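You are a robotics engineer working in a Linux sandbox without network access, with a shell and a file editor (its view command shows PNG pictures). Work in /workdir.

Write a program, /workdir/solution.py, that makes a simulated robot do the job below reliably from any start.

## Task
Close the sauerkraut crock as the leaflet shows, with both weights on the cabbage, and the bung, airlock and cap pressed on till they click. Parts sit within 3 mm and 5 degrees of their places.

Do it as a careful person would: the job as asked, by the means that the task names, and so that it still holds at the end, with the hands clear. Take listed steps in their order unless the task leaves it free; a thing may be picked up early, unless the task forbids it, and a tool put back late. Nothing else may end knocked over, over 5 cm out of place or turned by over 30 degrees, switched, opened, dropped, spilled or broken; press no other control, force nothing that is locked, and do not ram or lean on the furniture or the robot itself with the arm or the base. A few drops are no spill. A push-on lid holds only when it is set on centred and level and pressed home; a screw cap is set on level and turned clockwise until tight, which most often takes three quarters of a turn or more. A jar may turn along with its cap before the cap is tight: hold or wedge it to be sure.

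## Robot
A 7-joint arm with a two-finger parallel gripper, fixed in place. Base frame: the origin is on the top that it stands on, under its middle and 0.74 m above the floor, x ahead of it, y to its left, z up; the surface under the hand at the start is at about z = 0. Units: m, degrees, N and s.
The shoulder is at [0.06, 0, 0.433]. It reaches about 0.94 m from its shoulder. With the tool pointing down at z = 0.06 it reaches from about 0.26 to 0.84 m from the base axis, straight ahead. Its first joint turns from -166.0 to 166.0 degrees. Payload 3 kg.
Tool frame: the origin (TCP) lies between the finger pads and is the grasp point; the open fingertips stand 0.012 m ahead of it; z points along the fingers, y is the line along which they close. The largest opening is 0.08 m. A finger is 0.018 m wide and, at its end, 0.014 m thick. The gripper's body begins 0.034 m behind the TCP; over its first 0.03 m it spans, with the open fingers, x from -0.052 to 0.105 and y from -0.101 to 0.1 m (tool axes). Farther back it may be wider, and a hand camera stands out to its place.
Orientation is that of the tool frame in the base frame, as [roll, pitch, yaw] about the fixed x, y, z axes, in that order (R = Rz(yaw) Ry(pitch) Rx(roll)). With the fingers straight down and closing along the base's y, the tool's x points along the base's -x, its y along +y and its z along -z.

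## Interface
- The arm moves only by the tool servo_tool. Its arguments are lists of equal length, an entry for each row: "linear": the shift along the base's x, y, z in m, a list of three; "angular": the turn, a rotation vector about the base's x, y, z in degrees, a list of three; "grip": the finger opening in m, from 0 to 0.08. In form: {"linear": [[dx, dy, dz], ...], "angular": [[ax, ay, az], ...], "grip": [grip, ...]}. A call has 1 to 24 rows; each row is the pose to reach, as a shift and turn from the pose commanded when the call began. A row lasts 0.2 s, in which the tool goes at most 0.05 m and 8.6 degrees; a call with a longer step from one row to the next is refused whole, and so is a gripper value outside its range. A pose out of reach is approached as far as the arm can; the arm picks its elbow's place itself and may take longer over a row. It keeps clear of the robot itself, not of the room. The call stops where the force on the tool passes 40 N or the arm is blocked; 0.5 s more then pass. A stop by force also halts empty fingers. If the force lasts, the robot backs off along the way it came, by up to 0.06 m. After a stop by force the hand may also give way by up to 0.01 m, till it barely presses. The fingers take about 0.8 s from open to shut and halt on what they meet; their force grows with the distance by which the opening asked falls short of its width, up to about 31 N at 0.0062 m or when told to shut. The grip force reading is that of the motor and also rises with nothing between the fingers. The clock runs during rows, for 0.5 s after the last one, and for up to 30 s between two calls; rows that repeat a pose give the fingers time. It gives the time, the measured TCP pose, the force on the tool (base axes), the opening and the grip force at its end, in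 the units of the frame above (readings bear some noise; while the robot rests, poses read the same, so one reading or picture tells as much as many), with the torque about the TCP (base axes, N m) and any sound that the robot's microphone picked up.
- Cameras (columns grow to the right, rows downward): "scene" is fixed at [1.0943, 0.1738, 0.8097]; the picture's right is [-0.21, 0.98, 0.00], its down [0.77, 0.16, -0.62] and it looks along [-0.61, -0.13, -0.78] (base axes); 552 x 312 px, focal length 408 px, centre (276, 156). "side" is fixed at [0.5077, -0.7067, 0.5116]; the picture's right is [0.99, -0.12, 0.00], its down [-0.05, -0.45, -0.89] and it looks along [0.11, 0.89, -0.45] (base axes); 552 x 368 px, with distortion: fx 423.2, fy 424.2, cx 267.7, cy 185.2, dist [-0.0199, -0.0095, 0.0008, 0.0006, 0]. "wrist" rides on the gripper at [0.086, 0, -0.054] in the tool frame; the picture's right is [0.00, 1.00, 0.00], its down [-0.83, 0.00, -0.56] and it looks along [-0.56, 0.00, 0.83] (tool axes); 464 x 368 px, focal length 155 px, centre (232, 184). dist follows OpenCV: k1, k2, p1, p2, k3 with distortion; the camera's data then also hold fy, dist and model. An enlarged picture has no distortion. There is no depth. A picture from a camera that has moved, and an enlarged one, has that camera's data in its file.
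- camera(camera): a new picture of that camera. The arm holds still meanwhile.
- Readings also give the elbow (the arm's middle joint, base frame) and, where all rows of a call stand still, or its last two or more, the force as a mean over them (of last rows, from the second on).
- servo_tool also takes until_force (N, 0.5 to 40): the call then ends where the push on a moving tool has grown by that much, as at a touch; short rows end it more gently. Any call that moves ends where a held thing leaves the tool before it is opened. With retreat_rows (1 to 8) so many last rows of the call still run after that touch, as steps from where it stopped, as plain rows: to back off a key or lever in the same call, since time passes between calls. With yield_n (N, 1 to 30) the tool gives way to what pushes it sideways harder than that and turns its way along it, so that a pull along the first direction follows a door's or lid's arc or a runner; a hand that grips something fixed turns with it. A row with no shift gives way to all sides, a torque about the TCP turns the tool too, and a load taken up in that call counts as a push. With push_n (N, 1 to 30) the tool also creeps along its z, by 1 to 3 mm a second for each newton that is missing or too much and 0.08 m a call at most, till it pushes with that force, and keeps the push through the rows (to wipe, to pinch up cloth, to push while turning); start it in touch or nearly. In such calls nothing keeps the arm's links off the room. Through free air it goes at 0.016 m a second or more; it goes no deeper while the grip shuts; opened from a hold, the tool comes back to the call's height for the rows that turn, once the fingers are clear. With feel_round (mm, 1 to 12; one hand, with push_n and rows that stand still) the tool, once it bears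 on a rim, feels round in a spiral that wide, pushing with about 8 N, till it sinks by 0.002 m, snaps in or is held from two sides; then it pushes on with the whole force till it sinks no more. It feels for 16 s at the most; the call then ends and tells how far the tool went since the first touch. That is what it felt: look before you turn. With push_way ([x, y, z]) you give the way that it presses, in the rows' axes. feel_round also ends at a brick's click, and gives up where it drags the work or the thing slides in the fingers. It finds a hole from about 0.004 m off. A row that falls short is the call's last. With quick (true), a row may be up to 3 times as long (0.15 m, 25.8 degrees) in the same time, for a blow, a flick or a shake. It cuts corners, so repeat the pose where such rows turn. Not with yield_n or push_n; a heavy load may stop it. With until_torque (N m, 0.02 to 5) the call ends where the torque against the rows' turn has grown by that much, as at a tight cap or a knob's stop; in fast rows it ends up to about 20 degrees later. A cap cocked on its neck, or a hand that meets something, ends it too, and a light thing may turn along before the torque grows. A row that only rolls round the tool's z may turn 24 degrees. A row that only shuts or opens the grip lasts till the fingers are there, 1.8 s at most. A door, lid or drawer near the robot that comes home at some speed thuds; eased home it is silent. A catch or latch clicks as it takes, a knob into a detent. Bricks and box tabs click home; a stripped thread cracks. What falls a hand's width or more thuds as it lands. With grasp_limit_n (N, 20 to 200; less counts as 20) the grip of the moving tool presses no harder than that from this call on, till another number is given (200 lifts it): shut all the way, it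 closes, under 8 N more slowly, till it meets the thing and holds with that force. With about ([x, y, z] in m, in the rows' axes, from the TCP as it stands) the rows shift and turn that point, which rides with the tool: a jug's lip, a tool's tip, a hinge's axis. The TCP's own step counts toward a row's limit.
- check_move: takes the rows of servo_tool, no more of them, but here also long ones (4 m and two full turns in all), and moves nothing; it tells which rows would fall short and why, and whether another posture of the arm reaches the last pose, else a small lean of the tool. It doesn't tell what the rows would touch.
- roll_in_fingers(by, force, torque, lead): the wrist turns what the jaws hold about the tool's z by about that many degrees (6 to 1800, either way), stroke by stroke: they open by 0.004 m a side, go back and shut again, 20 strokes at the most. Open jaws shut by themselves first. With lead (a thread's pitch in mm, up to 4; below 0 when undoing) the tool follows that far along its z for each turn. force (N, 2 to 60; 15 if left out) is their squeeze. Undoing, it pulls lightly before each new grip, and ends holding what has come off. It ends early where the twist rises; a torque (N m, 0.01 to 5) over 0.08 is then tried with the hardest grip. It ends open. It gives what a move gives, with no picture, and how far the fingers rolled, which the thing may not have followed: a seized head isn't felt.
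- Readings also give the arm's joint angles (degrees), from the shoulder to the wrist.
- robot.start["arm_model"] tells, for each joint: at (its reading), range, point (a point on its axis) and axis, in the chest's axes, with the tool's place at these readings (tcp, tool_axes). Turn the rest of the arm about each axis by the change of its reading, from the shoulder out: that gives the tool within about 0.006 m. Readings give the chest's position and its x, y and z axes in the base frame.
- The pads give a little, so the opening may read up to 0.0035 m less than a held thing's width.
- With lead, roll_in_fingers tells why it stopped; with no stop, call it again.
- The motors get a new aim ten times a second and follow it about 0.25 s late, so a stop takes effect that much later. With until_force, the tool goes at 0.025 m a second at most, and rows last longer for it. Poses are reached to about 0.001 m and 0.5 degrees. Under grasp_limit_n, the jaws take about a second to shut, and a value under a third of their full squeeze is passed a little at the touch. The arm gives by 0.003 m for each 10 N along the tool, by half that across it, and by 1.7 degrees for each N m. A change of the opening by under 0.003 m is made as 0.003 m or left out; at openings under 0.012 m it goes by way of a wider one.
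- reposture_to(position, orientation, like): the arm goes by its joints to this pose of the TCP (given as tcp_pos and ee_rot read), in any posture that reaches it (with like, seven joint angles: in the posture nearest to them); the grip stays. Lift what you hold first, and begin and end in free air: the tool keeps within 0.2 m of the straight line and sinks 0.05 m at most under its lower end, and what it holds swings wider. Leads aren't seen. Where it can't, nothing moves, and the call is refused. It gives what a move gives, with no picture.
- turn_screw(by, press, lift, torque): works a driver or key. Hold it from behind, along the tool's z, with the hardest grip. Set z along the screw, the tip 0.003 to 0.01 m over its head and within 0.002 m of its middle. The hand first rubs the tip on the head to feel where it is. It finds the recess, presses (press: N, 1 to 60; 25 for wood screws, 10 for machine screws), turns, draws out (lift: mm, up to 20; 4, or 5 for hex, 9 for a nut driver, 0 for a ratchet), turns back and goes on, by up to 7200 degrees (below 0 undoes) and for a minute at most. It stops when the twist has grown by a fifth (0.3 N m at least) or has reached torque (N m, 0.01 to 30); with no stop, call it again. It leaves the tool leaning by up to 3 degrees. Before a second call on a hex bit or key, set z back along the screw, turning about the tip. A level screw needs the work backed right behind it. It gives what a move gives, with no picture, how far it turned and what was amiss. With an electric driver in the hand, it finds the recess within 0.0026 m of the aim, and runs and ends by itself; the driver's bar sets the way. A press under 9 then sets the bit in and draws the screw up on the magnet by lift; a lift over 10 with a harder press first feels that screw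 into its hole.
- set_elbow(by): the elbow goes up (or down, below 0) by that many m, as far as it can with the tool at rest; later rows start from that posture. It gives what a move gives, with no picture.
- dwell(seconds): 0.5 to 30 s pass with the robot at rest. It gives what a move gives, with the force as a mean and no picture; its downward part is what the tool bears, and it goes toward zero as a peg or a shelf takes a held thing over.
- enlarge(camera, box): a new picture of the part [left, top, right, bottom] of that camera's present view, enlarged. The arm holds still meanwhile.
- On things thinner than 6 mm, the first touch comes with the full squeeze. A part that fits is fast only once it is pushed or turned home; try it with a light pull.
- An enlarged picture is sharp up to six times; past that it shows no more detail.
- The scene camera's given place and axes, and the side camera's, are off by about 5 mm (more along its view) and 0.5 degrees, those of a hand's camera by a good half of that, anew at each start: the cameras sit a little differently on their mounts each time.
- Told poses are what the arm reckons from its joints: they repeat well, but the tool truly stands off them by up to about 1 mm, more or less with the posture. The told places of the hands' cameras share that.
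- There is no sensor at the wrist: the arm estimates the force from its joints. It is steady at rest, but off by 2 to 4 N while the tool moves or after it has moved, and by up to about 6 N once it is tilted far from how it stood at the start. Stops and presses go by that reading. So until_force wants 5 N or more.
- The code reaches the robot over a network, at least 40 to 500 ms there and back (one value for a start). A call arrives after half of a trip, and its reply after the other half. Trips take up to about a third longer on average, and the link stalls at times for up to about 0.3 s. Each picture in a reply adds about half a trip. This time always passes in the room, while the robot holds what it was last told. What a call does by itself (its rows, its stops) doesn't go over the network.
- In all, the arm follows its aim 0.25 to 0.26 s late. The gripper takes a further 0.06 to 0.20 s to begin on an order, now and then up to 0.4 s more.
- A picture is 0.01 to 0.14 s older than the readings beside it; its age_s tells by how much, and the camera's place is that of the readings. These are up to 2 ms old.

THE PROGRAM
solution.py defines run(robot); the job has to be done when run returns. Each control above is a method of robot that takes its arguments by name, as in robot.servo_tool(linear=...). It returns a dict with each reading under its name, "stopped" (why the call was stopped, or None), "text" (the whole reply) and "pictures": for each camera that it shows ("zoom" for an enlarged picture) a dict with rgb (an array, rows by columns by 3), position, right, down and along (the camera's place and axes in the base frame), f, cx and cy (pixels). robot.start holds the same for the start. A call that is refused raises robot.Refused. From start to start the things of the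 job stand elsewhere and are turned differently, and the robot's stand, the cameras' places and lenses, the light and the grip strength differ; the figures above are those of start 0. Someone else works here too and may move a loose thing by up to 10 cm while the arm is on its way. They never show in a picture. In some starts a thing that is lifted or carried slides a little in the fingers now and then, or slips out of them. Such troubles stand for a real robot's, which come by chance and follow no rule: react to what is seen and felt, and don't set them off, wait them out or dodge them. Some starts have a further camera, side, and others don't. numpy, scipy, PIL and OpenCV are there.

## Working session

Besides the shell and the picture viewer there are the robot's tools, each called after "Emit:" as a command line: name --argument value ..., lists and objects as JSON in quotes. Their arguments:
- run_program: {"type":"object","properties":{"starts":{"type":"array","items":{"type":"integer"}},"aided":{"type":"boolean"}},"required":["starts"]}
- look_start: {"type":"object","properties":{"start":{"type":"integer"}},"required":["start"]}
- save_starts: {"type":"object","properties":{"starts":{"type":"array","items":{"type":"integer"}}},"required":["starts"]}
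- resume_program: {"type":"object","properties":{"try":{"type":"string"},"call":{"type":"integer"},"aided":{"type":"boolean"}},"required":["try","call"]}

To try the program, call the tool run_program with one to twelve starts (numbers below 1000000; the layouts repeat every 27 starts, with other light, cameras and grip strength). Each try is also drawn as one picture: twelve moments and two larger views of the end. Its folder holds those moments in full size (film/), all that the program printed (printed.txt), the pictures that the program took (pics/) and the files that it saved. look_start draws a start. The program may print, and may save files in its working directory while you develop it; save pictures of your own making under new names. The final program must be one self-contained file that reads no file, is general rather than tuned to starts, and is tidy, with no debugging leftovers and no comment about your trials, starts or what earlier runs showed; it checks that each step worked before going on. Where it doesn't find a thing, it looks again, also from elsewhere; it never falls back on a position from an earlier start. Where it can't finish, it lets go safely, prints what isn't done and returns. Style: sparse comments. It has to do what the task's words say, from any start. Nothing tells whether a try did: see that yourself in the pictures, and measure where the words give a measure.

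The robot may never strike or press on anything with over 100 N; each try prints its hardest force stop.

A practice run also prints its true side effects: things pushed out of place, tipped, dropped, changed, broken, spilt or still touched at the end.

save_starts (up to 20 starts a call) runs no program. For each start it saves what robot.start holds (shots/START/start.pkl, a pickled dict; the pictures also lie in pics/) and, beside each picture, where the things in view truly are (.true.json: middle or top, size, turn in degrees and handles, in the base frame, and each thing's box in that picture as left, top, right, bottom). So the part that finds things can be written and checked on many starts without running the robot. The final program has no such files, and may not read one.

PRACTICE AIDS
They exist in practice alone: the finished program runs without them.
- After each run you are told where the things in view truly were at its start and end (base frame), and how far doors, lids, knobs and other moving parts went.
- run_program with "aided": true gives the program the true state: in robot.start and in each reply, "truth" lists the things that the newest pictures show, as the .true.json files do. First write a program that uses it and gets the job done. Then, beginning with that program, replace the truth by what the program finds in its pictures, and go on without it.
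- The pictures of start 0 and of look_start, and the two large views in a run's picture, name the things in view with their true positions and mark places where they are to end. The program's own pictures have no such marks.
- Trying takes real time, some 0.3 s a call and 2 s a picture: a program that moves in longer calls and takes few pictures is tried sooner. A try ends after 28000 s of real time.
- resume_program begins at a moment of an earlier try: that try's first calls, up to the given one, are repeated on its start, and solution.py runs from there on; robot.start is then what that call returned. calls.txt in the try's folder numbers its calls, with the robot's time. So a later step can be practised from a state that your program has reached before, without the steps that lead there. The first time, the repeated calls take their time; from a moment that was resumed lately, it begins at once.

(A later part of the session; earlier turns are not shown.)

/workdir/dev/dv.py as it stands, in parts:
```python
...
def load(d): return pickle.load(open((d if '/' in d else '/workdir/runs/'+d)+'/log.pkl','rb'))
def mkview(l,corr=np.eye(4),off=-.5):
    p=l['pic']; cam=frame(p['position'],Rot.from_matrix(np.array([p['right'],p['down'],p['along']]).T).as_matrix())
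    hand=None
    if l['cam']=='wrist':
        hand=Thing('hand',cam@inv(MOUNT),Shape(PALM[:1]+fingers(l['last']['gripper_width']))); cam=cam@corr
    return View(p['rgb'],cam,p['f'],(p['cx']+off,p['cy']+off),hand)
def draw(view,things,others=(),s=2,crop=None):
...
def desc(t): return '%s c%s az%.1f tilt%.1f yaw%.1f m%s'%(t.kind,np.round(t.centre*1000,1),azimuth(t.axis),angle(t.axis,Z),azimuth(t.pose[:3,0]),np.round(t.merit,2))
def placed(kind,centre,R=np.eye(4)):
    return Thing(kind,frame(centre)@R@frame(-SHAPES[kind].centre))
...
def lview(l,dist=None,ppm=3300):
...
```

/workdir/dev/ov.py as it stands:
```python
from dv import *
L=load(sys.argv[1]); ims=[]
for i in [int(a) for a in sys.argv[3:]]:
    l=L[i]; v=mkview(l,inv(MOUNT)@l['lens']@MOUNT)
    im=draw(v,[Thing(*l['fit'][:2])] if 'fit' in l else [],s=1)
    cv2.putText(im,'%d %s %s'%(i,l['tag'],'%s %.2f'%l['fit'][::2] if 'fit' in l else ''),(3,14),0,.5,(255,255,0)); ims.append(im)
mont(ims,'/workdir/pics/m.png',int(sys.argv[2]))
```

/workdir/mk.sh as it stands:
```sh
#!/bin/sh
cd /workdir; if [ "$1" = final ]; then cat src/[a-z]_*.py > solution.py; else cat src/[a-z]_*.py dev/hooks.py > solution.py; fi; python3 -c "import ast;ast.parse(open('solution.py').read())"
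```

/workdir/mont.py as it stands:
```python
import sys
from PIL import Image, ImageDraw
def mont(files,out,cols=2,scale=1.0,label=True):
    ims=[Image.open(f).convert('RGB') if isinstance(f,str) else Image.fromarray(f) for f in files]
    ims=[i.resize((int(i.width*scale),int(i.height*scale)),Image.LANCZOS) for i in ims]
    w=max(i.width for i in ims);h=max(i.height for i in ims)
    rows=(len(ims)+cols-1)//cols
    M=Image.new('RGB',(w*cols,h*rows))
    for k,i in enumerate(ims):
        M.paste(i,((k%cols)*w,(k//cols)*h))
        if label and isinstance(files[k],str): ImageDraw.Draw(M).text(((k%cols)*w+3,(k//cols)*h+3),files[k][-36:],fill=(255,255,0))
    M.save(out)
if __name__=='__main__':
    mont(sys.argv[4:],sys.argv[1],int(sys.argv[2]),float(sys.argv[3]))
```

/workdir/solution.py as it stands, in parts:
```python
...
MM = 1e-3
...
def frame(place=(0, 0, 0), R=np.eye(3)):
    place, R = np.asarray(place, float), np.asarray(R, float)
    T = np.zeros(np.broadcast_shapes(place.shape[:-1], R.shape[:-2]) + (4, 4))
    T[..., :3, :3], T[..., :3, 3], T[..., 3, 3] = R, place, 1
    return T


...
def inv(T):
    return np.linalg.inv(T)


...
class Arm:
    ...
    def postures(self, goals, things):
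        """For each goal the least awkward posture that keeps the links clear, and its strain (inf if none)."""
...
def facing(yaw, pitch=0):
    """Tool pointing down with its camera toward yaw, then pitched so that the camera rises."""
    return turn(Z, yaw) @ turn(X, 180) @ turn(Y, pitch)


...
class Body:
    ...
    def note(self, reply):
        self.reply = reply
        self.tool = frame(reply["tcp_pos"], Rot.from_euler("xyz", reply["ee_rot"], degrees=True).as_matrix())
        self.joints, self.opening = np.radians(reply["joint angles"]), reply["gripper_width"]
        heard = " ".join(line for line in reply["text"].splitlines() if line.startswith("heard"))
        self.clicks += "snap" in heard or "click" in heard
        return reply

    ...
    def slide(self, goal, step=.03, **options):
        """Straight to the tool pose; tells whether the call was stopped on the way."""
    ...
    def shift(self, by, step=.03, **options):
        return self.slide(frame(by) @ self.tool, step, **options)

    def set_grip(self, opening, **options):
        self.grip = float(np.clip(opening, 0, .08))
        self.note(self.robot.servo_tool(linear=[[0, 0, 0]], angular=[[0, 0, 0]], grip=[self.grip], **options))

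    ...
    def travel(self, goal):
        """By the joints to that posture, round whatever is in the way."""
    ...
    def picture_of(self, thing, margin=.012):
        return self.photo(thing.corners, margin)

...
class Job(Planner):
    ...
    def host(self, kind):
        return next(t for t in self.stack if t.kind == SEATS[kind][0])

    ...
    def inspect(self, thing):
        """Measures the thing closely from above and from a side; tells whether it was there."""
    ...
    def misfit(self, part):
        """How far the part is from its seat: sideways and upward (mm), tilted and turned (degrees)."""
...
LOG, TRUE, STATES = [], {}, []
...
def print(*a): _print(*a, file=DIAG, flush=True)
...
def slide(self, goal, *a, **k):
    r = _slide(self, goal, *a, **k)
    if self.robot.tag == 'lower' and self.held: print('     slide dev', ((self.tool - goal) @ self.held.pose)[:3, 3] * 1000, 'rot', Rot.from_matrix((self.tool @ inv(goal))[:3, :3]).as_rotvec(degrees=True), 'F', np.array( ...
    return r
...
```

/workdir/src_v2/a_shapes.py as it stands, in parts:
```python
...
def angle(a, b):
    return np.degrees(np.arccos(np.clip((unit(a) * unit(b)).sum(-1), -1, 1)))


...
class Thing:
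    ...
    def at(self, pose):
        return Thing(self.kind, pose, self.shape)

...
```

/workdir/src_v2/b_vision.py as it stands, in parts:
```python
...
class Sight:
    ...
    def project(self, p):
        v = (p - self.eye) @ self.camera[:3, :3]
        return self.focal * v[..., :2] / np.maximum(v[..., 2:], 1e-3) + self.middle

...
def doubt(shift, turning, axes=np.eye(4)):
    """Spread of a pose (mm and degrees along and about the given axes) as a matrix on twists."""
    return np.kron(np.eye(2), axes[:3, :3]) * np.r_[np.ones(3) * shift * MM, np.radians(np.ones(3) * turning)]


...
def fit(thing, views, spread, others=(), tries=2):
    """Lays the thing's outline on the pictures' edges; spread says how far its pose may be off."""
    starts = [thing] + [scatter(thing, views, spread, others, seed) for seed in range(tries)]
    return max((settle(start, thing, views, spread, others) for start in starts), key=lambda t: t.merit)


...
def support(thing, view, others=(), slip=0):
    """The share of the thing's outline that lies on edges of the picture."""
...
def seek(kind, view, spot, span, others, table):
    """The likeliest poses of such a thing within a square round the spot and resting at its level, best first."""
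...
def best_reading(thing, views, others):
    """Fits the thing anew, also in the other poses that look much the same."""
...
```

View /workdir/pics/m.png

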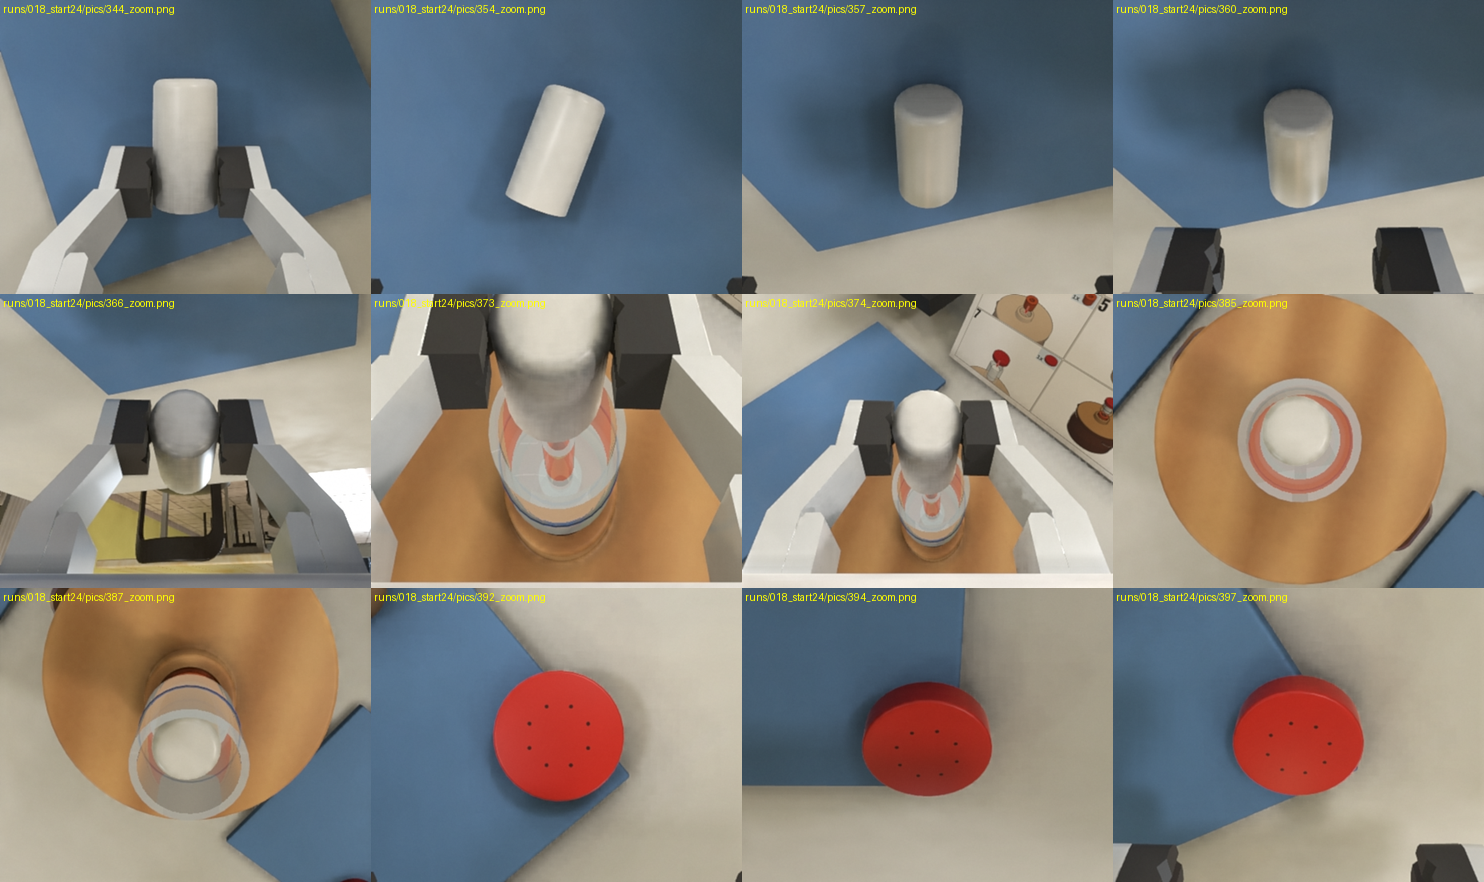

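```bash
cd /workdir && cat dev/mkresume.py dev/ed.py; sed -n 296,310p runs/019_start21/calls.txt
```

```text
import sys,pickle,base64,os,re
r,n=sys.argv[1],int(sys.argv[2]); S=pickle.load(open(f'/workdir/runs/{r}/states.pkl','rb'))[n]
st=pickle.load(open('/workdir/shots/%d/start.pkl'%int(re.findall(r'start(\d+)',r)[0]),'rb')); st={k:v for k,v in st.items() if k not in('pictures','truth')}
os.system('/workdir/mk.sh')
open('/workdir/solution.py','a').write('''
import base64
S0, ST0 = pickle.loads(base64.b64decode(%r))
def survey(j):
    j.things = [Thing(k, p) for k, p, _ in S0['things']]
    for t, s in zip(j.things, S0['things']): t.clicked = s[2]
    j.stack = [j.things[i] for i in S0['stack']]; j.lens, j.table = S0['lens'], S0['table']
Job.survey = survey
_si = Spy.__init__
def si(s, r):
    _si(s, r); s.start = {**ST0, **r.start, 'arm_model': ST0['arm_model']}
Spy.__init__ = si
'''%base64.b64encode(pickle.dumps((S,st))))
print(S['n'])
A,B,C,D,E,F='a_shapes.py','b_vision.py','c_arm.py','d_robot.py','e_plan.py','f_job.py'
def sub(f,a,b):
    s=open('/workdir/src/'+f).read(); assert s.count(a)==1,(f,a,s.count(a)); open('/workdir/src/'+f,'w').write(s.replace(a,b))
296 574.9 s servo_tool
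297 576.5 s servo_tool
298 578.6 s reposture_to
299 580.2 s reposture_to
300 580.5 s enlarge
301 582.9 s reposture_to
302 583.3 s enlarge
303 587.2 s servo_tool
304 589.5 s reposture_to
305 591.4 s reposture_to
306 591.8 s enlarge
307 594.6 s reposture_to
308 594.9 s enlarge
309 601.6 s servo_tool
310 603.7 s reposture_to
```

Emit:
save_starts --starts '[20,21,22,23,24,25,26,1081]'

```text
shots/20: start.pkl, pics/000_scene.true.json, pics/000_wrist.true.json, pics/000_side.true.json
shots/21: start.pkl, pics/000_scene.true.json, pics/000_wrist.true.json, pics/000_side.true.json
shots/22: start.pkl, pics/000_scene.true.json, pics/000_wrist.true.json, pics/000_side.true.json
shots/23: start.pkl, pics/000_scene.true.json, pics/000_wrist.true.json, pics/000_side.true.json
shots/24: start.pkl, pics/000_scene.true.json, pics/000_wrist.true.json, pics/000_side.true.json
shots/25: start.pkl, pics/000_scene.true.json, pics/000_wrist.true.json, pics/000_side.true.json
shots/26: start.pkl, pics/000_scene.true.json, pics/000_wrist.true.json, pics/000_side.true.json
shots/1081: start.pkl, pics/000_scene.true.json, pics/000_wrist.true.json, pics/000_side.true.json
```

```bash
cd /workdir && python3 dev/mkresume.py 019_start21 6 && cat >> solution.py <<'E'

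def drag(j, bell, by, depth, spin):
    opening = .04
    tip = frame((0, .027, .012))
    tools = frame(bell.top + .04 * Z) @ facing(np.arange(0, 360, 20)) @ inv(tip)
    q, strain = j.arm.postures(tools, j.things)
    cost = strain + .2 * np.abs(q - j.joints).sum(1)
    j.set_grip(opening); j.travel(q[np.argmin(cost)])
    touch = frame(bell.top, tools[np.argmin(cost), :3, :3]) @ inv(tip)
    j.slide(frame(12 * MM * Z) @ touch); j.slide(frame(2 * MM * Z) @ touch, .003)
    F = [j.reply['ft_force'][2]]
    for k in range(10):
        j.note(j.robot.servo_tool(linear=[[0, 0, -.6 * MM]], angular=[[0, 0, 0]], grip=[j.grip]))
        F.append(j.reply['ft_force'][2])
        if F[-1] - F[0] > depth: break
    print('   F', np.array(F), 'z', (j.tool - touch)[:3, 3] * 1000)
    n = 8; sh = np.arange(1, n + 1)[:, None] / n
    j.note(j.robot.servo_tool(linear=(sh * by).tolist(), angular=(sh * spin * Z).tolist(), grip=[j.grip] * n, about=(j.tool[:3, :3] @ tip[:3, 3]).tolist()))
    print('   after F', np.array(j.reply['ft_force']), ((j.tool @ tip)[:3, 3] - bell.top) * 1000)
    j.picture_of(bell, .02); print('   pressed', [(k, TRUE[k][0]['centre'], TRUE[k][0]['tilt'], TRUE[k][0]['yaw']) for k in ('bell', 'airlock')])
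    j.shift(3 * MM * Z, .001); j.shift(.04 * Z, .01)
def assemble(j):
    bell = j.stack[-1]; j.stack.pop()
    def look():
        j.set_grip(.08); j.inspect(bell); j.misfit(bell)
        print('TRUE', [(k, TRUE[k][0]['centre'], TRUE[k][0]['tilt'], TRUE[k][0]['yaw']) for k in ('bell', 'airlock')], (bell.top - j.host('bell').top) * 1000)
    look()
    for by, depth, spin in (((2.5, 0, 0), 2, 0), ((-2.5, 0, 0), 5, 0), ((0, 2.5, 0), 2, 40), ((0, -2.5, 0), 5, -40)):
        print('DRAG', by, depth, spin)
        drag(j, bell, np.array(by) * MM, depth, spin); look()
Job.assemble = assemble
E
```

```text
308
```

Emit:
resume_program --try "019_start21" --call 307 --aided true

```text
start 21: the program ran to its end; ended at 721 s after 79 calls; force stops 0; side effects: none; picture: runs/021_start21/film.png
truly, at the start (base frame, m): sauerkraut crock middle [0.508, 0.155, 0.058], turned -44.0 degrees; half moon weight middle [0.351, -0.145, 0.021], turned 159.0 degrees; half moon weight middle [0.433, -0.032, 0.024], turned 31.0 degrees; wooden crock cover middle [0.291, 0.062, 0.025], turned 45.0 degrees; airlock bell middle [0.498, 0.285, 0.011], turned 57.0 degrees; rubber bung middle [0.647, 0.197, 0.022], turned -66.0 degrees; clear airlock middle [0.66, 0.315, 0.027], turned -17.0 degrees; airlock dust cap middle [0.708, 0.226, 0.011], turned 145.0 degrees; crock lid board middle [0.339, 0.014, 0.004], turned 45.0 degrees
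truly, at the end (base frame, m): sauerkraut crock middle [0.508, 0.155, 0.058], turned -44.0 degrees; half moon weight middle [0.531, 0.133, 0.088], turned -44.0 degrees; half moon weight middle [0.485, 0.177, 0.088], turned 136.0 degrees; wooden crock cover middle [0.507, 0.156, 0.125], turned 136.0 degrees; airlock bell middle [0.509, 0.154, 0.193], turned 169.0 degrees; rubber bung middle [0.507, 0.156, 0.137], turned -64.0 degrees; clear airlock middle [0.507, 0.156, 0.177], turned 6.0 degrees; airlock dust cap middle [0.708, 0.226, 0.011], turned 145.0 degrees
```

```bash
cd /workdir && ls runs | tail -4; cut -c1-220 runs/021_start21/diag.txt
```

```text
019_start1081
019_start21
019_start24
021_start21
  #5 p2 inspect: True bell c[507.  155.9 193.1] az-166 tilt0.0 m0.52 err[ 0.  -0.1  0.1] tilt0 [4s]
     correct airlock True [-0.1 -0.  -0.2] m0.80
  #5 p2 misfit: [ 0.5 -1.1  0.   0. ] [1s]
TRUE [('bell', [0.507, 0.156, 0.193], 0, 176.0), ('airlock', [0.507, 0.156, 0.177], 0, 7.0)] [ 0.6  0.2 -8.1]
DRAG (2.5, 0, 0) 2 0
   F [1.6 1.5 2.  1.9 4.1] z [-0.1 -0.1  0.6]
   after F [-1.9  0.2  4. ] [2.1 0.3 0.7]
   pressed [('bell', [0.508, 0.156, 0.193], 0, 176.0), ('airlock', [0.507, 0.156, 0.177], 0, 7.0)]
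  #22 p5 inspect: True bell c[507.8 156.3 193.3] az-166 tilt0.0 m0.48 err[-0.2  0.3  0.3] tilt0 [3s]
     correct airlock True [-0.1  0.2  0.1] m0.80
  #22 p5 misfit: [ 1.5 -1.   0.   0. ] [1s]
TRUE [('bell', [0.508, 0.156, 0.193], 0, 176.0), ('airlock', [0.507, 0.156, 0.177], 0, 7.0)] [ 1.5  0.5 -8. ]
DRAG (-2.5, 0, 0) 5 0
   F [-0.4 -0.8 -0.1 -0.1  2.5  3.1  5.5] z [-0.2  0.2  0.3]
   after F [ 1.6 -0.7  4.1] [-1.4  0.2  0.5]
   pressed [('bell', [0.507, 0.156, 0.193], 0, 176.0), ('airlock', [0.506, 0.156, 0.177], 0, 7.0)]
  #39 p7 inspect: False bell c[507.8 156.3 193.3] az-166 tilt0.0 m0.48 err[1.8 0.3 0.3] tilt0 [1s]
     correct airlock True [-0.  0.  0.] m0.80
  #39 p7 misfit: [ 1.5 -1.   0.   0. ] [1s]
TRUE [('bell', [0.506, 0.156, 0.193], 0, 176.0), ('airlock', [0.507, 0.156, 0.177], 0, 7.0)] [ 1.5  0.5 -8. ]
DRAG (0, 2.5, 0) 2 40
   F [0.5 0.6 1.1 1.5 1.6 3.4] z [0.3 0.5 0.8]
   after F [ 0.7 -0.5  1.3] [0.2 1.9 0.4]
   pressed [('bell', [0.508, 0.157, 0.193], 0, -161.0), ('airlock', [0.507, 0.156, 0.177], 0, 7.0)]
  #57 p10 inspect: True bell c[508.3 156.9 193.9] az-166 tilt0.0 m0.49 err[ 0.3 -0.1  0.9] tilt0 [3s]
     correct airlock True [ 0.1 -0.2  0.1] m0.81
  #57 p10 misfit: [ 2.1 -0.5  0.   0. ] [1s]
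TRUE [('bell', [0.508, 0.157, 0.193], 0, -161.0), ('airlock', [0.507, 0.156, 0.177], 0, 7.0)] [ 1.9  1.3 -7.5]
DRAG (0, -2.5, 0) 5 -40
   F [-0.4 -0.1 -0.6 -0.5  1.7  4.2  3.8  6.5] z [-0.5  0.5 -0.3]
   after F [ 1.4 -0.2  6.7] [ 0.2 -1.9 -0.2]
   pressed [('bell', [0.509, 0.154, 0.193], 0, 169.0), ('airlock', [0.507, 0.156, 0.177], 0, 6.0)]
  #77 p13 inspect: True bell c[509.1 154.1 193.5] az-166 tilt0.0 m0.49 err[0.1 0.1 0.5] tilt0 [3s]
     correct airlock True [ 0.2 -0.   0. ] m0.81
  #77 p13 misfit: [ 3.  -0.9  0.   0. ] [1s]
TRUE [('bell', [0.509, 0.154, 0.193], 0, 169.0), ('airlock', [0.507, 0.156, 0.177], 0, 6.0)] [ 2.5 -1.4 -7.9]
Not done: the bell is not in its place; the cap is not in its place.
cpu 18 s, 167 MB
```

```bash
cd /workdir/dev && python3 ov.py 021_start21 3 0 3 6 8 2 5
```

```text
(no output)
```

View /workdir/pics/m.png

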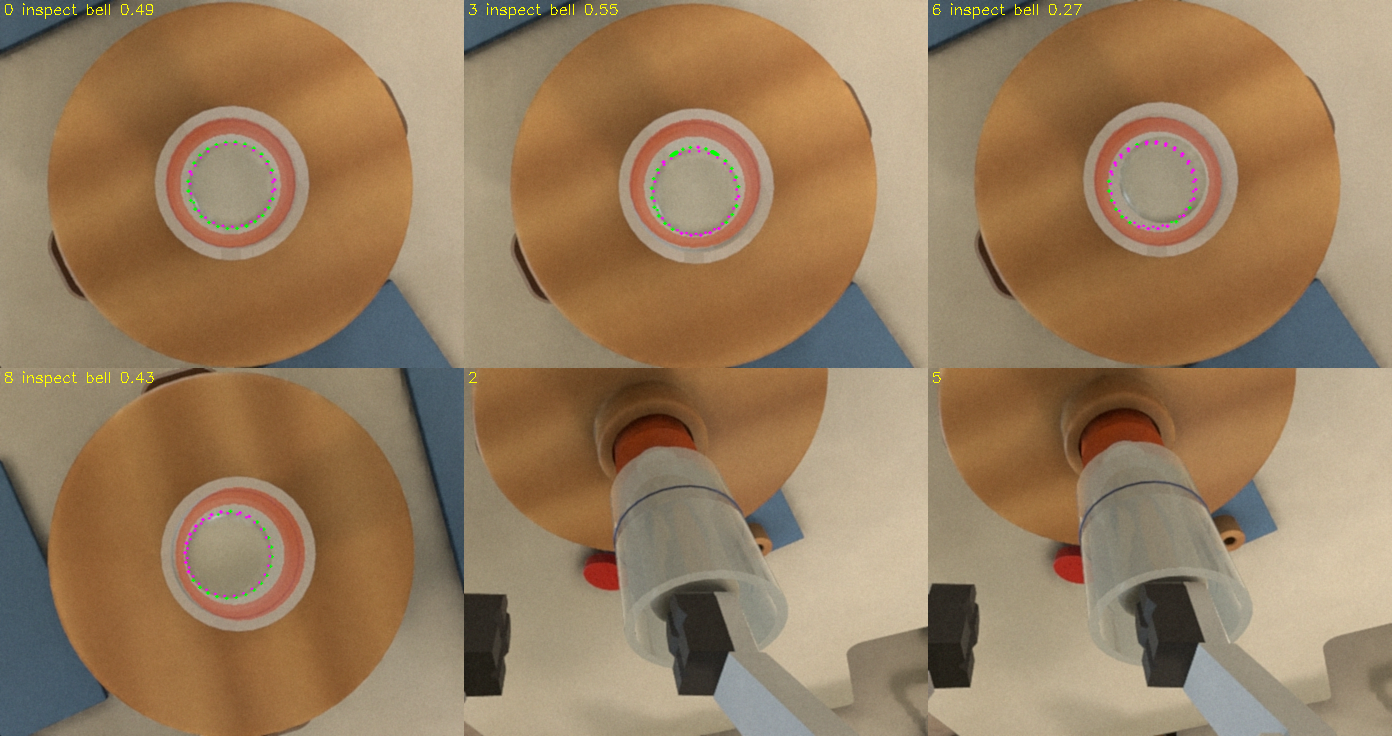

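```bash
cd /workdir/dev && export OMP_NUM_THREADS=1 && cat > bellset.py <<'E'
from dv import *
out=[]
for r in sorted(sum((glob.glob('/workdir/runs/%s*/log.pkl'%a) for a in sys.argv[1:]),[])):
    L=pickle.load(open(r,'rb')); S={}
    for i,l in enumerate(L[:-1]):
        for t in l['truth'] or []: S[t['name']]=t
        b=S.get('airlock bell')
        if b and abs(b['centre'][2]-.193)<.004 and l['tag']=='inspect' and L[i+1]['tag']=='inspect' and L[i+1]['n']-l['n']<6:
            v=lview(l); w=lview(L[i+1]); c=np.array(b['centre'])+.021*Z
            if np.linalg.norm(v.project(c)-v.size/2)<60 and np.linalg.norm(w.project(c)-v.size/2)<60 and S['airlock dust cap']['centre'][2]<.1 if 'airlock dust cap' in S else True:
                if angle(v.eye-c,Z)<angle(w.eye-c,Z): out.append((r.split('/')[-2],l,L[i+1],b,S['clear airlock']))
pickle.dump(out,open('bellset.pkl','wb')); print(len(out))
E
python3 bellset.py 014 016 017 019 021 && cat > bellt.py <<'E'
from dv import *
D=pickle.load(open('bellset.pkl','rb')); ims=[]
for r,l1,l2,b,a in D:
    V=[lview(l1),lview(l2)]; air=placed('airlock',np.array(a['centre'])); c=np.array(b['centre'])
    g=placed('bell',air.centre*(1,1,0)+.1935*Z)
    s=fit(g,V[:1],doubt(3.5,5),[air],tries=3); s2=best_reading(s,V,[air])
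    t=fit(g,V,doubt((2.5,2.5,.7),.3),[air],tries=3)
    print(r,'ang %.0f %.0f'%tuple(angle(v.eye-g.top,Z) for v in V),'first %.2f both %.2f'%(s.merit,s2.merit),np.round((s2.top-c)[:2]*1000,1),'| %.2f'%t.merit,np.round((t.top-c-.021*Z)*1000,1),'%.2f %.2f'%tuple(support(t,v,[air]) for v in V))
    ims.append(draw(V[1],[t],[air],s=2,crop=180))
mont(ims,'/workdir/pics/m.png',8)
E
python3 bellt.py
```

```text
31
014_start12 ang 0 22 first 0.59 both 0.54 [0.4 0.4] | 0.46 [0.1 1.2 0.5] 0.29 0.63
014_start13 ang 1 21 first 0.46 both 0.71 [-0.3  0.1] | 0.71 [-0.3  0.1  0.5] 0.68 0.73
014_start13 ang 1 21 first 0.64 both 0.68 [-0.3 -0. ] | 0.68 [-0.4 -0.1  0.5] 0.62 0.69
014_start13 ang 2 21 first 0.35 both 0.68 [-0.4  0.1] | 0.69 [-0.4  0.1  0.5] 0.65 0.69
014_start15 ang 2 20 first 0.35 both 0.46 [ 0.9 -0.4] | 0.48 [ 1.4 -0.4  0.6] 0.36 0.57
014_start16 ang 1 22 first 0.50 both 0.55 [0.  0.1] | 0.50 [0.5 0.3 0.5] 0.36 0.62
014_start17 ang 1 23 first 0.67 both 0.57 [-0.8 -0.5] | 0.56 [-0.6 -0.6  0.6] 0.42 0.70
014_start18 ang 0 22 first 0.54 both 0.65 [-1.4  0.1] | 0.61 [-0.  -0.8  0.5] 0.46 0.75
014_start19 ang 1 22 first 0.39 both 0.56 [ 0.3 -0.8] | 0.56 [ 0.2 -0.8  0.5] 0.50 0.60
016_start14 ang 1 21 first 0.47 both 0.62 [-0.3  0.8] | 0.47 [0.5 0.6 0.5] 0.34 0.58
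016_start40 ang 1 22 first 0.59 both 0.67 [-1.3  0.4] | 0.65 [-1.2  0.3  0.5] 0.53 0.73
016_start56 ang 0 22 first 0.69 both 0.66 [-0.6 -0.5] | 0.65 [-0.5 -0.5  0.6] 0.55 0.70
016_start60 ang 1 22 first 0.73 both 0.73 [0.  0.4] | 0.64 [0.3 0.2 0.5] 0.53 0.74
016_start9 ang 1 21 first 0.56 both 0.58 [ 0.2 -0.5] | 0.58 [ 0.1 -0.5  0.5] 0.45 0.71
016_start9 ang 0 21 first 0.51 both 0.66 [1.  0.1] | 0.55 [ 0.1 -0.3  0.5] 0.39 0.69
016_start91 ang 1 20 first 0.51 both 0.61 [-0.   0.5] | 0.57 [0.  0.4 0.5] 0.44 0.68
017_start108 ang 1 22 first 0.77 both 0.77 [ 0.6 -0.6] | 0.76 [ 0.5 -0.6  0.5] 0.76 0.76
017_start112 ang 0 21 first 0.54 both 0.66 [0.3 0.6] | 0.53 [0.8 0.3 0.5] 0.40 0.64
017_start119 ang 1 22 first 0.56 both 0.58 [ 1.1 -0.1] | 0.56 [1.1 0.2 0.6] 0.38 0.68
017_start123 ang 1 21 first 0.45 both 0.55 [-0.7  0.3] | 0.54 [-0.6  0.3  0.5] 0.43 0.64
017_start142 ang 1 23 first 0.61 both 0.53 [-1.2 -0.3] | 0.50 [-0.8  0.1  0.5] 0.23 0.76
017_start143 ang 0 22 first 0.54 both 0.58 [-1.1  0.3] | 0.58 [-1.1  0.3  0.6] 0.47 0.65
017_start165 ang 1 21 first 0.59 both 0.59 [-0.2 -0.7] | 0.59 [-0.2 -0.7  0.5] 0.58 0.57
017_start178 ang 1 22 first 0.47 both 0.48 [-0.4 -0.4] | 0.45 [0.3 0.1 0.6] 0.21 0.67
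019_start1081 ang 2 23 first 0.57 both 0.56 [-0.4  0.3] | 0.55 [-0.4  0.3  0.6] 0.49 0.60
019_start21 ang 1 22 first 0.46 both 0.50 [-0.  -0.1] | 0.50 [-0.  -0.1  0.5] 0.46 0.54
019_start24 ang 1 23 first 0.61 both 0.68 [-0.2 -1.4] | 0.66 [0.2 0.3 0.5] 0.56 0.73
021_start21 ang 1 22 first 0.49 both 0.52 [-0.  -0.1] | 0.51 [-0.  -0.1  0.5] 0.48 0.53
021_start21 ang 1 22 first 0.55 both 0.48 [-0.2  0.3] | 0.48 [-0.2  0.3  0.5] 0.42 0.54
021_start21 ang 1 22 first 0.54 both 0.46 [ 0.3 -0.1] | 0.45 [ 0.2 -0.3  0.5] 0.43 0.47
021_start21 ang 1 21 first 0.65 both 0.48 [0.1 0.1] | 0.48 [-0.   0.2  0.5] 0.48 0.44
```

View /workdir/pics/m.png

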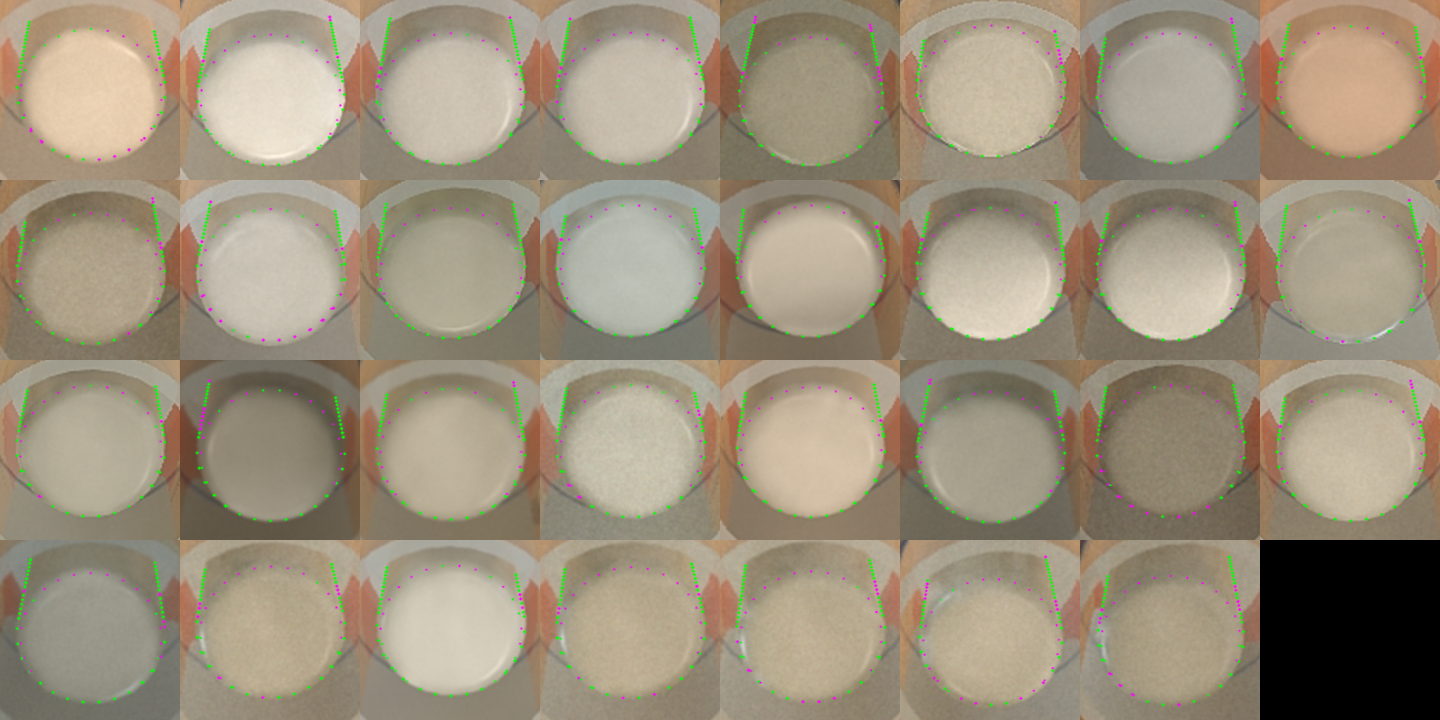

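```bash
cd /workdir && ls runs/018_start1081/pics/*.png | xargs -n1 basename | tr '\n' ' ' | cut -c1-2200; echo; cat dev/why.py; grep -n "cap" runs/019_start1081/diag.txt | cut -c1-160
```

```text
000_scene.png 000_side.png 000_wrist.png 005_zoom.png 007_wrist.png 008_zoom.png 011_wrist.png 012_zoom.png 013_zoom.png 015_zoom.png 019_zoom.png 023_zoom.png 025_zoom.png 029_zoom.png 032_zoom.png 036_zoom.png 037_zoom.png 041_zoom.png 045_zoom.png 049_zoom.png 056_zoom.png 061_zoom.png 062_zoom.png 065_zoom.png 077_zoom.png 080_zoom.png 084_zoom.png 087_zoom.png 093_zoom.png 099_zoom.png 105_zoom.png 106_zoom.png 119_zoom.png 121_zoom.png 125_zoom.png 128_zoom.png 133_zoom.png 140_zoom.png 144_zoom.png 145_zoom.png 147_zoom.png 157_zoom.png 160_zoom.png 164_zoom.png 168_zoom.png 172_zoom.png 179_zoom.png 183_zoom.png 184_zoom.png 194_zoom.png 197_zoom.png 201_zoom.png 217_zoom.png 220_zoom.png 224_zoom.png 227_zoom.png 231_zoom.png 237_zoom.png 243_zoom.png 244_zoom.png 254_zoom.png 257_zoom.png 261_zoom.png 278_zoom.png 282_zoom.png 286_zoom.png 288_zoom.png 290_zoom.png 293_zoom.png 300_zoom.png 306_zoom.png 310_zoom.png 311_zoom.png 322_zoom.png 324_zoom.png 328_zoom.png 331_zoom.png 333_zoom.png 335_zoom.png 339_zoom.png 343_zoom.png 347_zoom.png 349_zoom.png 353_zoom.png 356_zoom.png 360_zoom.png 362_zoom.png 366_zoom.png 369_zoom.png 373_zoom.png 375_zoom.png 379_zoom.png 382_zoom.png 386_zoom.png 388_zoom.png 392_zoom.png 395_zoom.png 399_zoom.png 401_zoom.png 405_zoom.png 408_zoom.png 412_zoom.png 414_zoom.png 418_zoom.png 421_zoom.png 425_zoom.png 427_zoom.png 431_zoom.png 434_zoom.png 438_zoom.png 440_zoom.png 443_zoom.png 447_zoom.png 451_zoom.png 453_zoom.png 456_zoom.png 460_zoom.png 464_zoom.png 466_zoom.png 469_zoom.png 473_zoom.png 477_zoom.png 479_zoom.png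 482_zoom.png 485_zoom.png 490_zoom.png 492_zoom.png 495_zoom.png 498_zoom.png 502_zoom.png 504_zoom.png 508_zoom.png 511_zoom.png 515_zoom.png 517_zoom.png 

from simplan import *
def topview(j,part):
    im=np.full((400,400,3),255,np.uint8); c=part.centre
    for t in j.things:
        P=cv2.convexHull(np.round(((t.corners-c)[:,:2]*(1,-1))*800+200).astype(np.int32)); cv2.polylines(im,[P],True,(255,0,0) if t is part else (0,0,0),1,cv2.LINE_AA)
        cv2.putText(im,t.kind[:5],tuple(P[0,0]),0,.35,(0,100,0))
    cv2.circle(im,tuple(np.round((part.top-c)[:2]*(1,-1)*800+200).astype(int)),3,(255,0,0),-1)
    cv2.line(im,(200,200),tuple(np.round((j.arm.foot-c)[:2]*(1,-1)*800+200).astype(int)),(0,0,255))
    return im
def stuck(a):
    if ':' in a:
        r,n,k=a.split(':'); S=pickle.load(open(f'/workdir/runs/{r}/states.pkl','rb'))[int(n)]; j=job(startno(r)%27); j.things=[Thing(k,p) for k,p,_ in S['things']]; j.stack=[j.things[i] for i in S['stack']]
        part=[t for t in j.known(k) if t not in j.stack][0]
    else:
        W,st,i,s=pickle.load(open(f'stuck_{a}.pkl','rb')); j=job(s); j.things=[Thing(*w) for w in W]; j.stack=[j.things[i] for i in st]; part=j.things[i]
    j.__class__=Kin; j.log=[]; j.home(); return j,part
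if __name__=='__main__':
  ims=[]
  for a in sys.argv[1:]:
    j,part=stuck(a); k=part.kind; h=HANDLES[k][0]
    tools,cost=grips(part,h); w=h[0]*MM
    room=np.concatenate([j.hand_room(tools[i:i+300],w+.006,j.things) for i in range(0,len(tools),300)])
    ok=np.flatnonzero(room>MM); print(a,k,'r %.3f'%np.linalg.norm(part.centre-j.arm.foot),'grips',len(tools),'room',len(ok),'best %.1f'%(room.max()*1000),'>0:',(room>0).sum(),end=' ')
    if len(ok):
        ok=ok[::len(ok)//300+1]
        q,st=j.arm.postures(tools[ok],j.things); q2,st2=j.arm.postures(tools[ok],[]); print('ik',np.isfinite(st).sum(),'ik free',np.isfinite(st2).sum(),'lean with room %.0f..%.0f'%(angle(tools[ok,:3,2],-Z).min(),angle(tools[ok,:3,2],-Z).max()),end=' ')
        for i in np.argsort(st)[:min(3,np.isfinite(st).sum())]:
            t=tools[ok[i]]; held=part.at(inv(t)@part.pose); loc=inv(held.pose)
            print('\n   lean %.0f beta %.0f'%(angle(t[:3,2],-Z),np.degrees(np.arctan2(loc[2,0],-loc[2,2]))),'in %.1f out %.1f'%(1000*j.way_out(t,q[i],w+.006,j.things)[0],1000*j.way_out(t,q[i],w,j.besides(part),held)[0]),'place',j.choose_place(held,j.seats(k),SEATS[k][2]*MM,part)[0],[j.choose_place(held,se,4*MM,part)[0] for se in j.spare_seats(part)],end='')
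    print(); im=topview(j,part); cv2.putText(im,a,(3,14),0,.5,(0,0,0)); ims.append(im)
  mont(ims,'/workdir/pics/m.png',3)
13:    cap c[429.  708.    5.6] az-0 tilt1.3 m0.90 err[-1.   1.  -6.4] tilt16
161:  #360 p91 inspect: True cap c[429.5 707.3  11.3] az-1 tilt15.9 m0.83 err[-0.5  0.3 -0.7] tilt16 [4s]
163:  #360 p91 choose_grip: cap lean 19 roll 1 beta 35 s 12 off 0 open 60 room 3.5 (state 8) [1s]
177:  #391 p99 inspect: True cap c[319.6 458.5 220.3] az-99 tilt0.0 m0.87 err[-0.4  0.5  0.3] tilt0 [4s]
180:     correct cap True [0.2 0.1 0.1] m0.84
183:  #414 p102 inspect: True cap c[319.8 458.2 219. ] az-99 tilt0.0 m0.88 err[-0.2  1.2  0. ] tilt0 [5s]
```

```bash
cd /workdir && P=runs/018_start1081/pics; python3 mont.py pics/m.png 4 0.8 $P/036_zoom.png $P/037_zoom.png $P/164_zoom.png $P/224_zoom.png $P/237_zoom.png $P/286_zoom.png $P/288_zoom.png $P/300_zoom.png $P/328_zoom.png $P/331_zoom.png $P/333_zoom.png $P/335_zoom.png; cat dev/simplan.py
```

```text
from plantest import *
WORLDS=sorted(int(f.split('_')[-1][:-4]) for f in glob.glob('/workdir/dev/world_*.pkl'))
class Kin(Job):
    def go(s,q):
        if route(s.arm,s.joints,q,s.room) is None: s.log.append('NOWAY')
        s.joints=q; s.tool=s.arm.forward(q[None])[0][0]
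    def home(s):
        s.opening=.08; s.joints=np.radians([azimuth(s.stack[0].centre),-5,0,120,0,60,-45]); s.tool=s.arm.forward(s.joints[None])[0][0]
    def inspect(s,t): return True
    def pick(s,part,tool,opening,shift,posture):
        s.opening=opening; s.go(posture); s.things=s.besides(part); s.carried,s.held,s.attempts=part,part.at(inv(tool)@part.pose),0
        s.opening=thickness(s.held); q=s.arm.solve(tool[None],posture[None])[0][0]
        s.joints=s.way_out(tool,q,s.opening,s.things,s.held)[2]; s.log.append('pick %s %.0f%s'%(part.kind,angle(tool[:3,2],-Z),'' if s.caution>.002 else '!%.0f'%(s.caution*1000)))
    def push(s,part,tool,opening,shift,posture,stroke):
        part.pushes+=1; s.opening=opening; s.go(posture); part.pose=frame(stroke-.005*unit(stroke))@part.pose; s.log.append('push %s %.0f'%(part.kind,1000*np.linalg.norm(stroke)))
    def place(s,seats,drop,host=None):
        cost,seat,_,q=s.choose_place(s.held,seats,drop)
        if not np.isfinite(cost): return False
        s.go(q); s.carried.pose=seat; s.things.append(s.carried); s.log.append('seat' if host else 'stage'); s.carried=s.held=None; return True
def world(seed):
    rng=np.random.default_rng(seed); s=WORLDS[seed%len(WORLDS)]; j=job(s); j.__class__=Kin; j.log=[]
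    for t in [t for t in j.things if t.kind in ORDER][::-1]:
        big=t.kind in('weight','cover'); home=j.known('large board' if big else 'small board')[0]; others=j.besides(t)
        for _ in range(300):
            lie=rng.random()<{'bung':.25,'bell':.45,'airlock':1}.get(t.kind,0)
            st=turn(Z,rng.uniform(0,360))@turn(Y,90*lie); u=t.at(st)
            spot=apply(home.pose,rng.uniform(-1,1,3)*((.11,.18,0) if big else (.14,.15,0)))[0]
            u=set_down(t.at(frame(spot*(1,1,0)-u.centre*(1,1,0))@st),[o for o in others if 'board' in o.kind])
            if clearance(others,np.linspace(u.centre,u.corners,5)+.0005*Z).min()>0 and clearance([u],np.vstack([o.corners for o in others if 'board' not in o.kind])).min()>0 and abs(u.centre[:2]-j.things[0].centre[:2]).max()>.2 and np.linalg.norm((u.centre-j.arm.foot)[:2])<.81: t.pose=u.pose; break
    return j,s
def play(j):
    bad=0
    for _ in range(30):
        if len(j.stack)>7: return True
        k=ORDER[len(j.stack)-1]
        try:
            if j.held: j.deliver(k); continue
            j.home(); j.caution=3*MM; part=max([t for t in j.known(k) if t not in j.stack],key=lambda t:t.centre[2])
            if j.log and j.log[-1]=='seat' and part.centre[2]>.07: j.stack.append(part); j.log[-1]='|'; continue
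            j.stuck=part; j.fetch(part)
        except Trouble as e:
            j.log.append('T:'+str(e)[4:]); bad+=1
            if bad>=2: return False
    return False
if __name__=='__main__':
    for seed in (range(*map(int,sys.argv[1].split(':'))) if ':' in sys.argv[1] else map(int,sys.argv[1:])):
        t0=time.time(); j,s=world(seed); ok=play(j)
        hard=[x.strip() for x in ' '.join(j.log).split('|') if any(w in x for w in('stage','push','T:','NOWAY'))]
        print(seed,'w%d'%s,'ok' if ok else 'FAIL','%.0fs'%(time.time()-t0),' | '.join(hard),flush=True)
        if not ok: pickle.dump(([(t.kind,t.pose) for t in j.things],[j.things.index(t) for t in j.stack],j.things.index(j.stuck) if j.stuck in j.things else -1,s),open(f'/workdir/dev/stuck_{seed}.pkl','wb'))
```

View /workdir/pics/m.png

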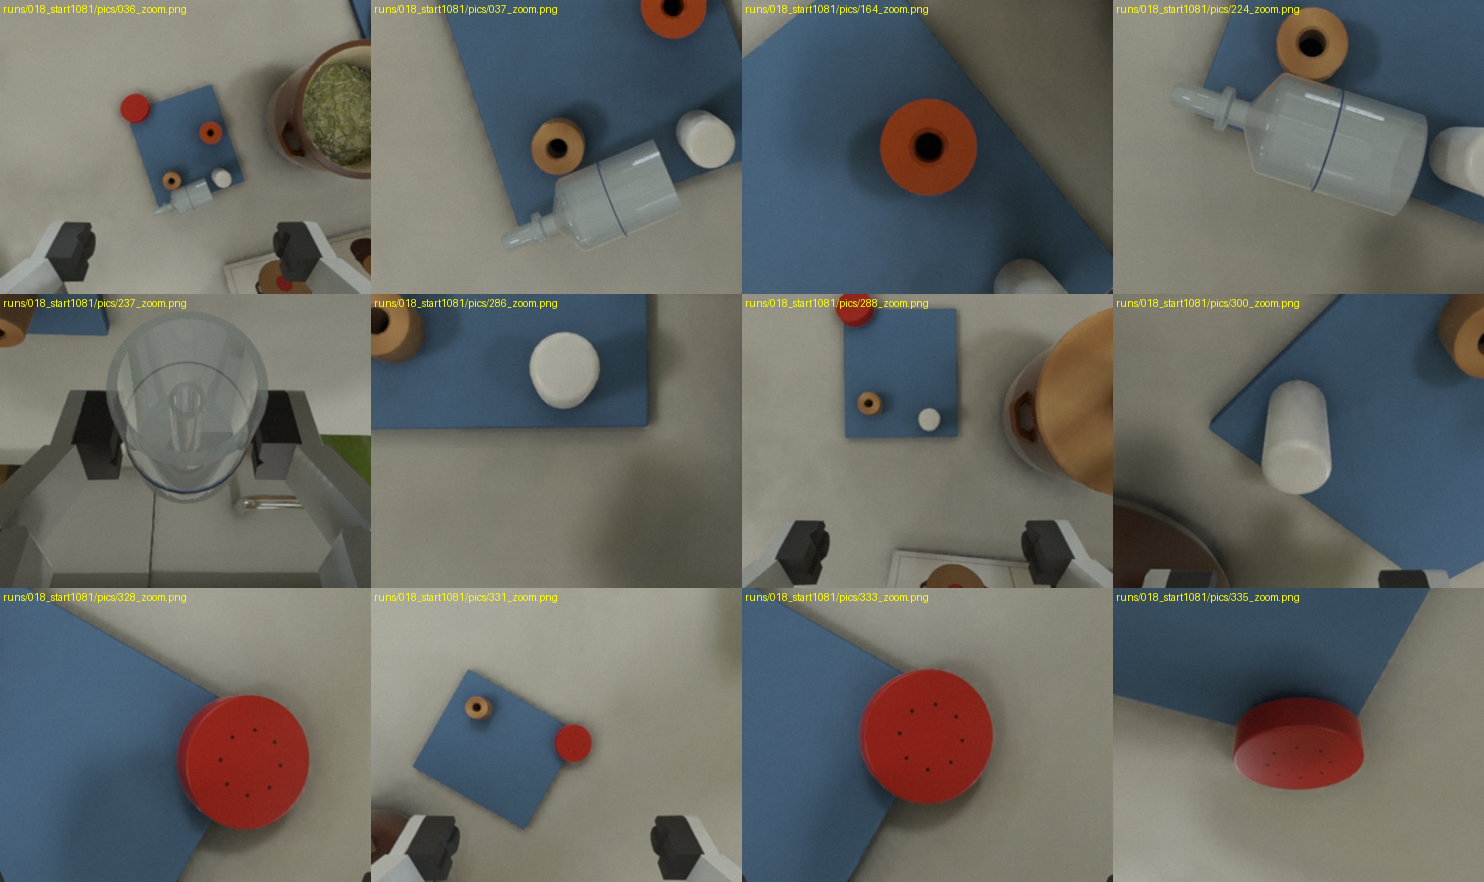

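```bash
cd /workdir/dev && export OMP_NUM_THREADS=1 && cat > when.py <<'E'
from dv import *
import json
from PIL import Image
def pv(r,n):
    f=glob.glob(f'/workdir/runs/{r}/pics/{n:03d}_*.json')[0]; p=json.load(open(f)); p['rgb']=np.array(Image.open(f[:-4]+'png').convert('RGB'))
    return mkview(dict(pic=p,cam='wrist',last=dict(gripper_width=.08)))
if __name__=='__main__':
  S=pickle.load(open('/workdir/runs/019_start1081/states.pkl','rb'))[4]
  W=[Thing(k,p) for k,p,_ in S['things']]; sock=[t for t in W if t.kind=='socket'][0]; print(desc(sock))
  for n in (37,224,227,231,237,286,288,331):
    v=pv('018_start1081',n)
    f=seek('socket',v,sock.centre*(1,1,0)+.004*Z,.12,[],None)
    print(n,[desc(t) for t in f[:1]])
  V=[pv('018_start1081',n) for n in (333,335)]
  c=seek('cap',V[0],np.array([.452,.71,0]),.1,[],None)[0]; c=best_reading(c,V,[]); print(desc(c))
  b=[t for t in W if t.kind=='small board'][0]; print(desc(b)); b=fit(b.at(frame((.022,.003,0))@b.pose),[pv('018_start1081',331)],doubt((6,6,.7),(.2,.2,3))); print(desc(b))
  pickle.dump((c.pose,b.pose),open('cap1081.pkl','wb'))
E
python3 when.py; sed -n 205,240p /workdir/runs/018_start1081/calls.txt | tr '\n' ';'; cat plantest.py | head -20
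```

```text
socket c[307.5 692.1  17.5] az165.7 tilt0.0 yaw0.0 m0
37 ['socket c[305.3 694.9  14. ] az-177.4 tilt0.0 yaw0.0 m0.73']
224 ['socket c[306.3 692.   14.1] az36.0 tilt0.0 yaw-0.0 m0.49']
227 ['socket c[310.5 699.6  14.4] az144.5 tilt0.0 yaw-0.0 m0.41']
231 ['socket c[313.4 699.4  14.1] az-113.6 tilt0.0 yaw0.0 m0.2']
237 ['socket c[307.7 694.6  14. ] az149.5 tilt0.0 yaw0.0 m0.14']
286 ['socket c[331.7 693.2  14.1] az-139.4 tilt0.0 yaw-0.0 m0.51']
288 ['socket c[332.2 694.4  14. ] az175.4 tilt0.0 yaw0.0 m0.86']
331 ['socket c[330.  686.9  14. ] az-144.9 tilt0.0 yaw0.0 m0.88']
cap c[451.8 707.7  13. ] az25.8 tilt14.9 yaw-0.9 m0.48
small board c[346.9 656.2   4. ] az80.8 tilt0.0 yaw88.8 m0
small board c[371.7 652.6   4.1] az97.5 tilt0.0 yaw90.1 m0.63
205 342.2 s reposture_to;206 344.1 s reposture_to;207 345.0 s reposture_to;208 345.9 s servo_tool;209 345.9 s enlarge;210 346.4 s enlarge;211 347.7 s servo_tool;212 348.7 s servo_tool;213 349.5 s servo_tool;214 354.8 s servo_tool;215 355.7 s servo_tool;216 357.7 s servo_tool;217 358.9 s servo_tool;218 360.9 s reposture_to;219 361.0 s enlarge;220 363.1 s reposture_to;221 364.5 s reposture_to;222 364.6 s enlarge;223 369.0 s servo_tool;224 370.3 s reposture_to;225 370.4 s enlarge;226 371.7 s servo_tool;227 372.5 s servo_tool;228 373.2 s servo_tool;229 374.0 s servo_tool;230 374.9 s servo_tool;231 375.6 s servo_tool;232 376.4 s servo_tool;233 377.2 s servo_tool;234 377.9 s servo_tool;235 378.7 s servo_tool;236 379.5 s servo_tool;237 380.2 s servo_tool;238 381.0 s servo_tool;239 382.4 s servo_tool;240 383.7 s servo_tool;from dv import *
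class R: Refused=KeyError
def job(s):
    r=R(); r.start=pickle.load(open(f'/workdir/shots/{s%27}/start.pkl','rb')); r.start.setdefault('text','')
    j=Job(r); j.things=[Thing(k,p) for k,p in pickle.load(open(f'/workdir/dev/world_{s}.pkl','rb'))]
    j.stack=j.known('crock')
    for t in j.things:
        if t.kind in ORDER and t.kind!='cap' and min(angle(t.axis,Z),abs(angle(t.axis,Z)-90))<3: t.pose=set_down(squared(t),j.besides(t)).pose
    return j
if __name__=='__main__':
  for s in [int(a) for a in sys.argv[1:]]:
    j=job(s); print('== start',s)
    for k in ORDER:
        part=[t for t in j.known(k) if t not in j.stack][0]; t0=time.time()
        seats,drop=j.seats(k),SEATS[k][2]*MM; g=j.choose_grip(part,seats,drop); how='direct'
        if g is None:
            for seats in j.spare_seats(part):
                drop=.004; g=j.choose_grip(part,seats,drop); how='STAGE %d'%len(seats)
                if g: break
        if g is None:
```

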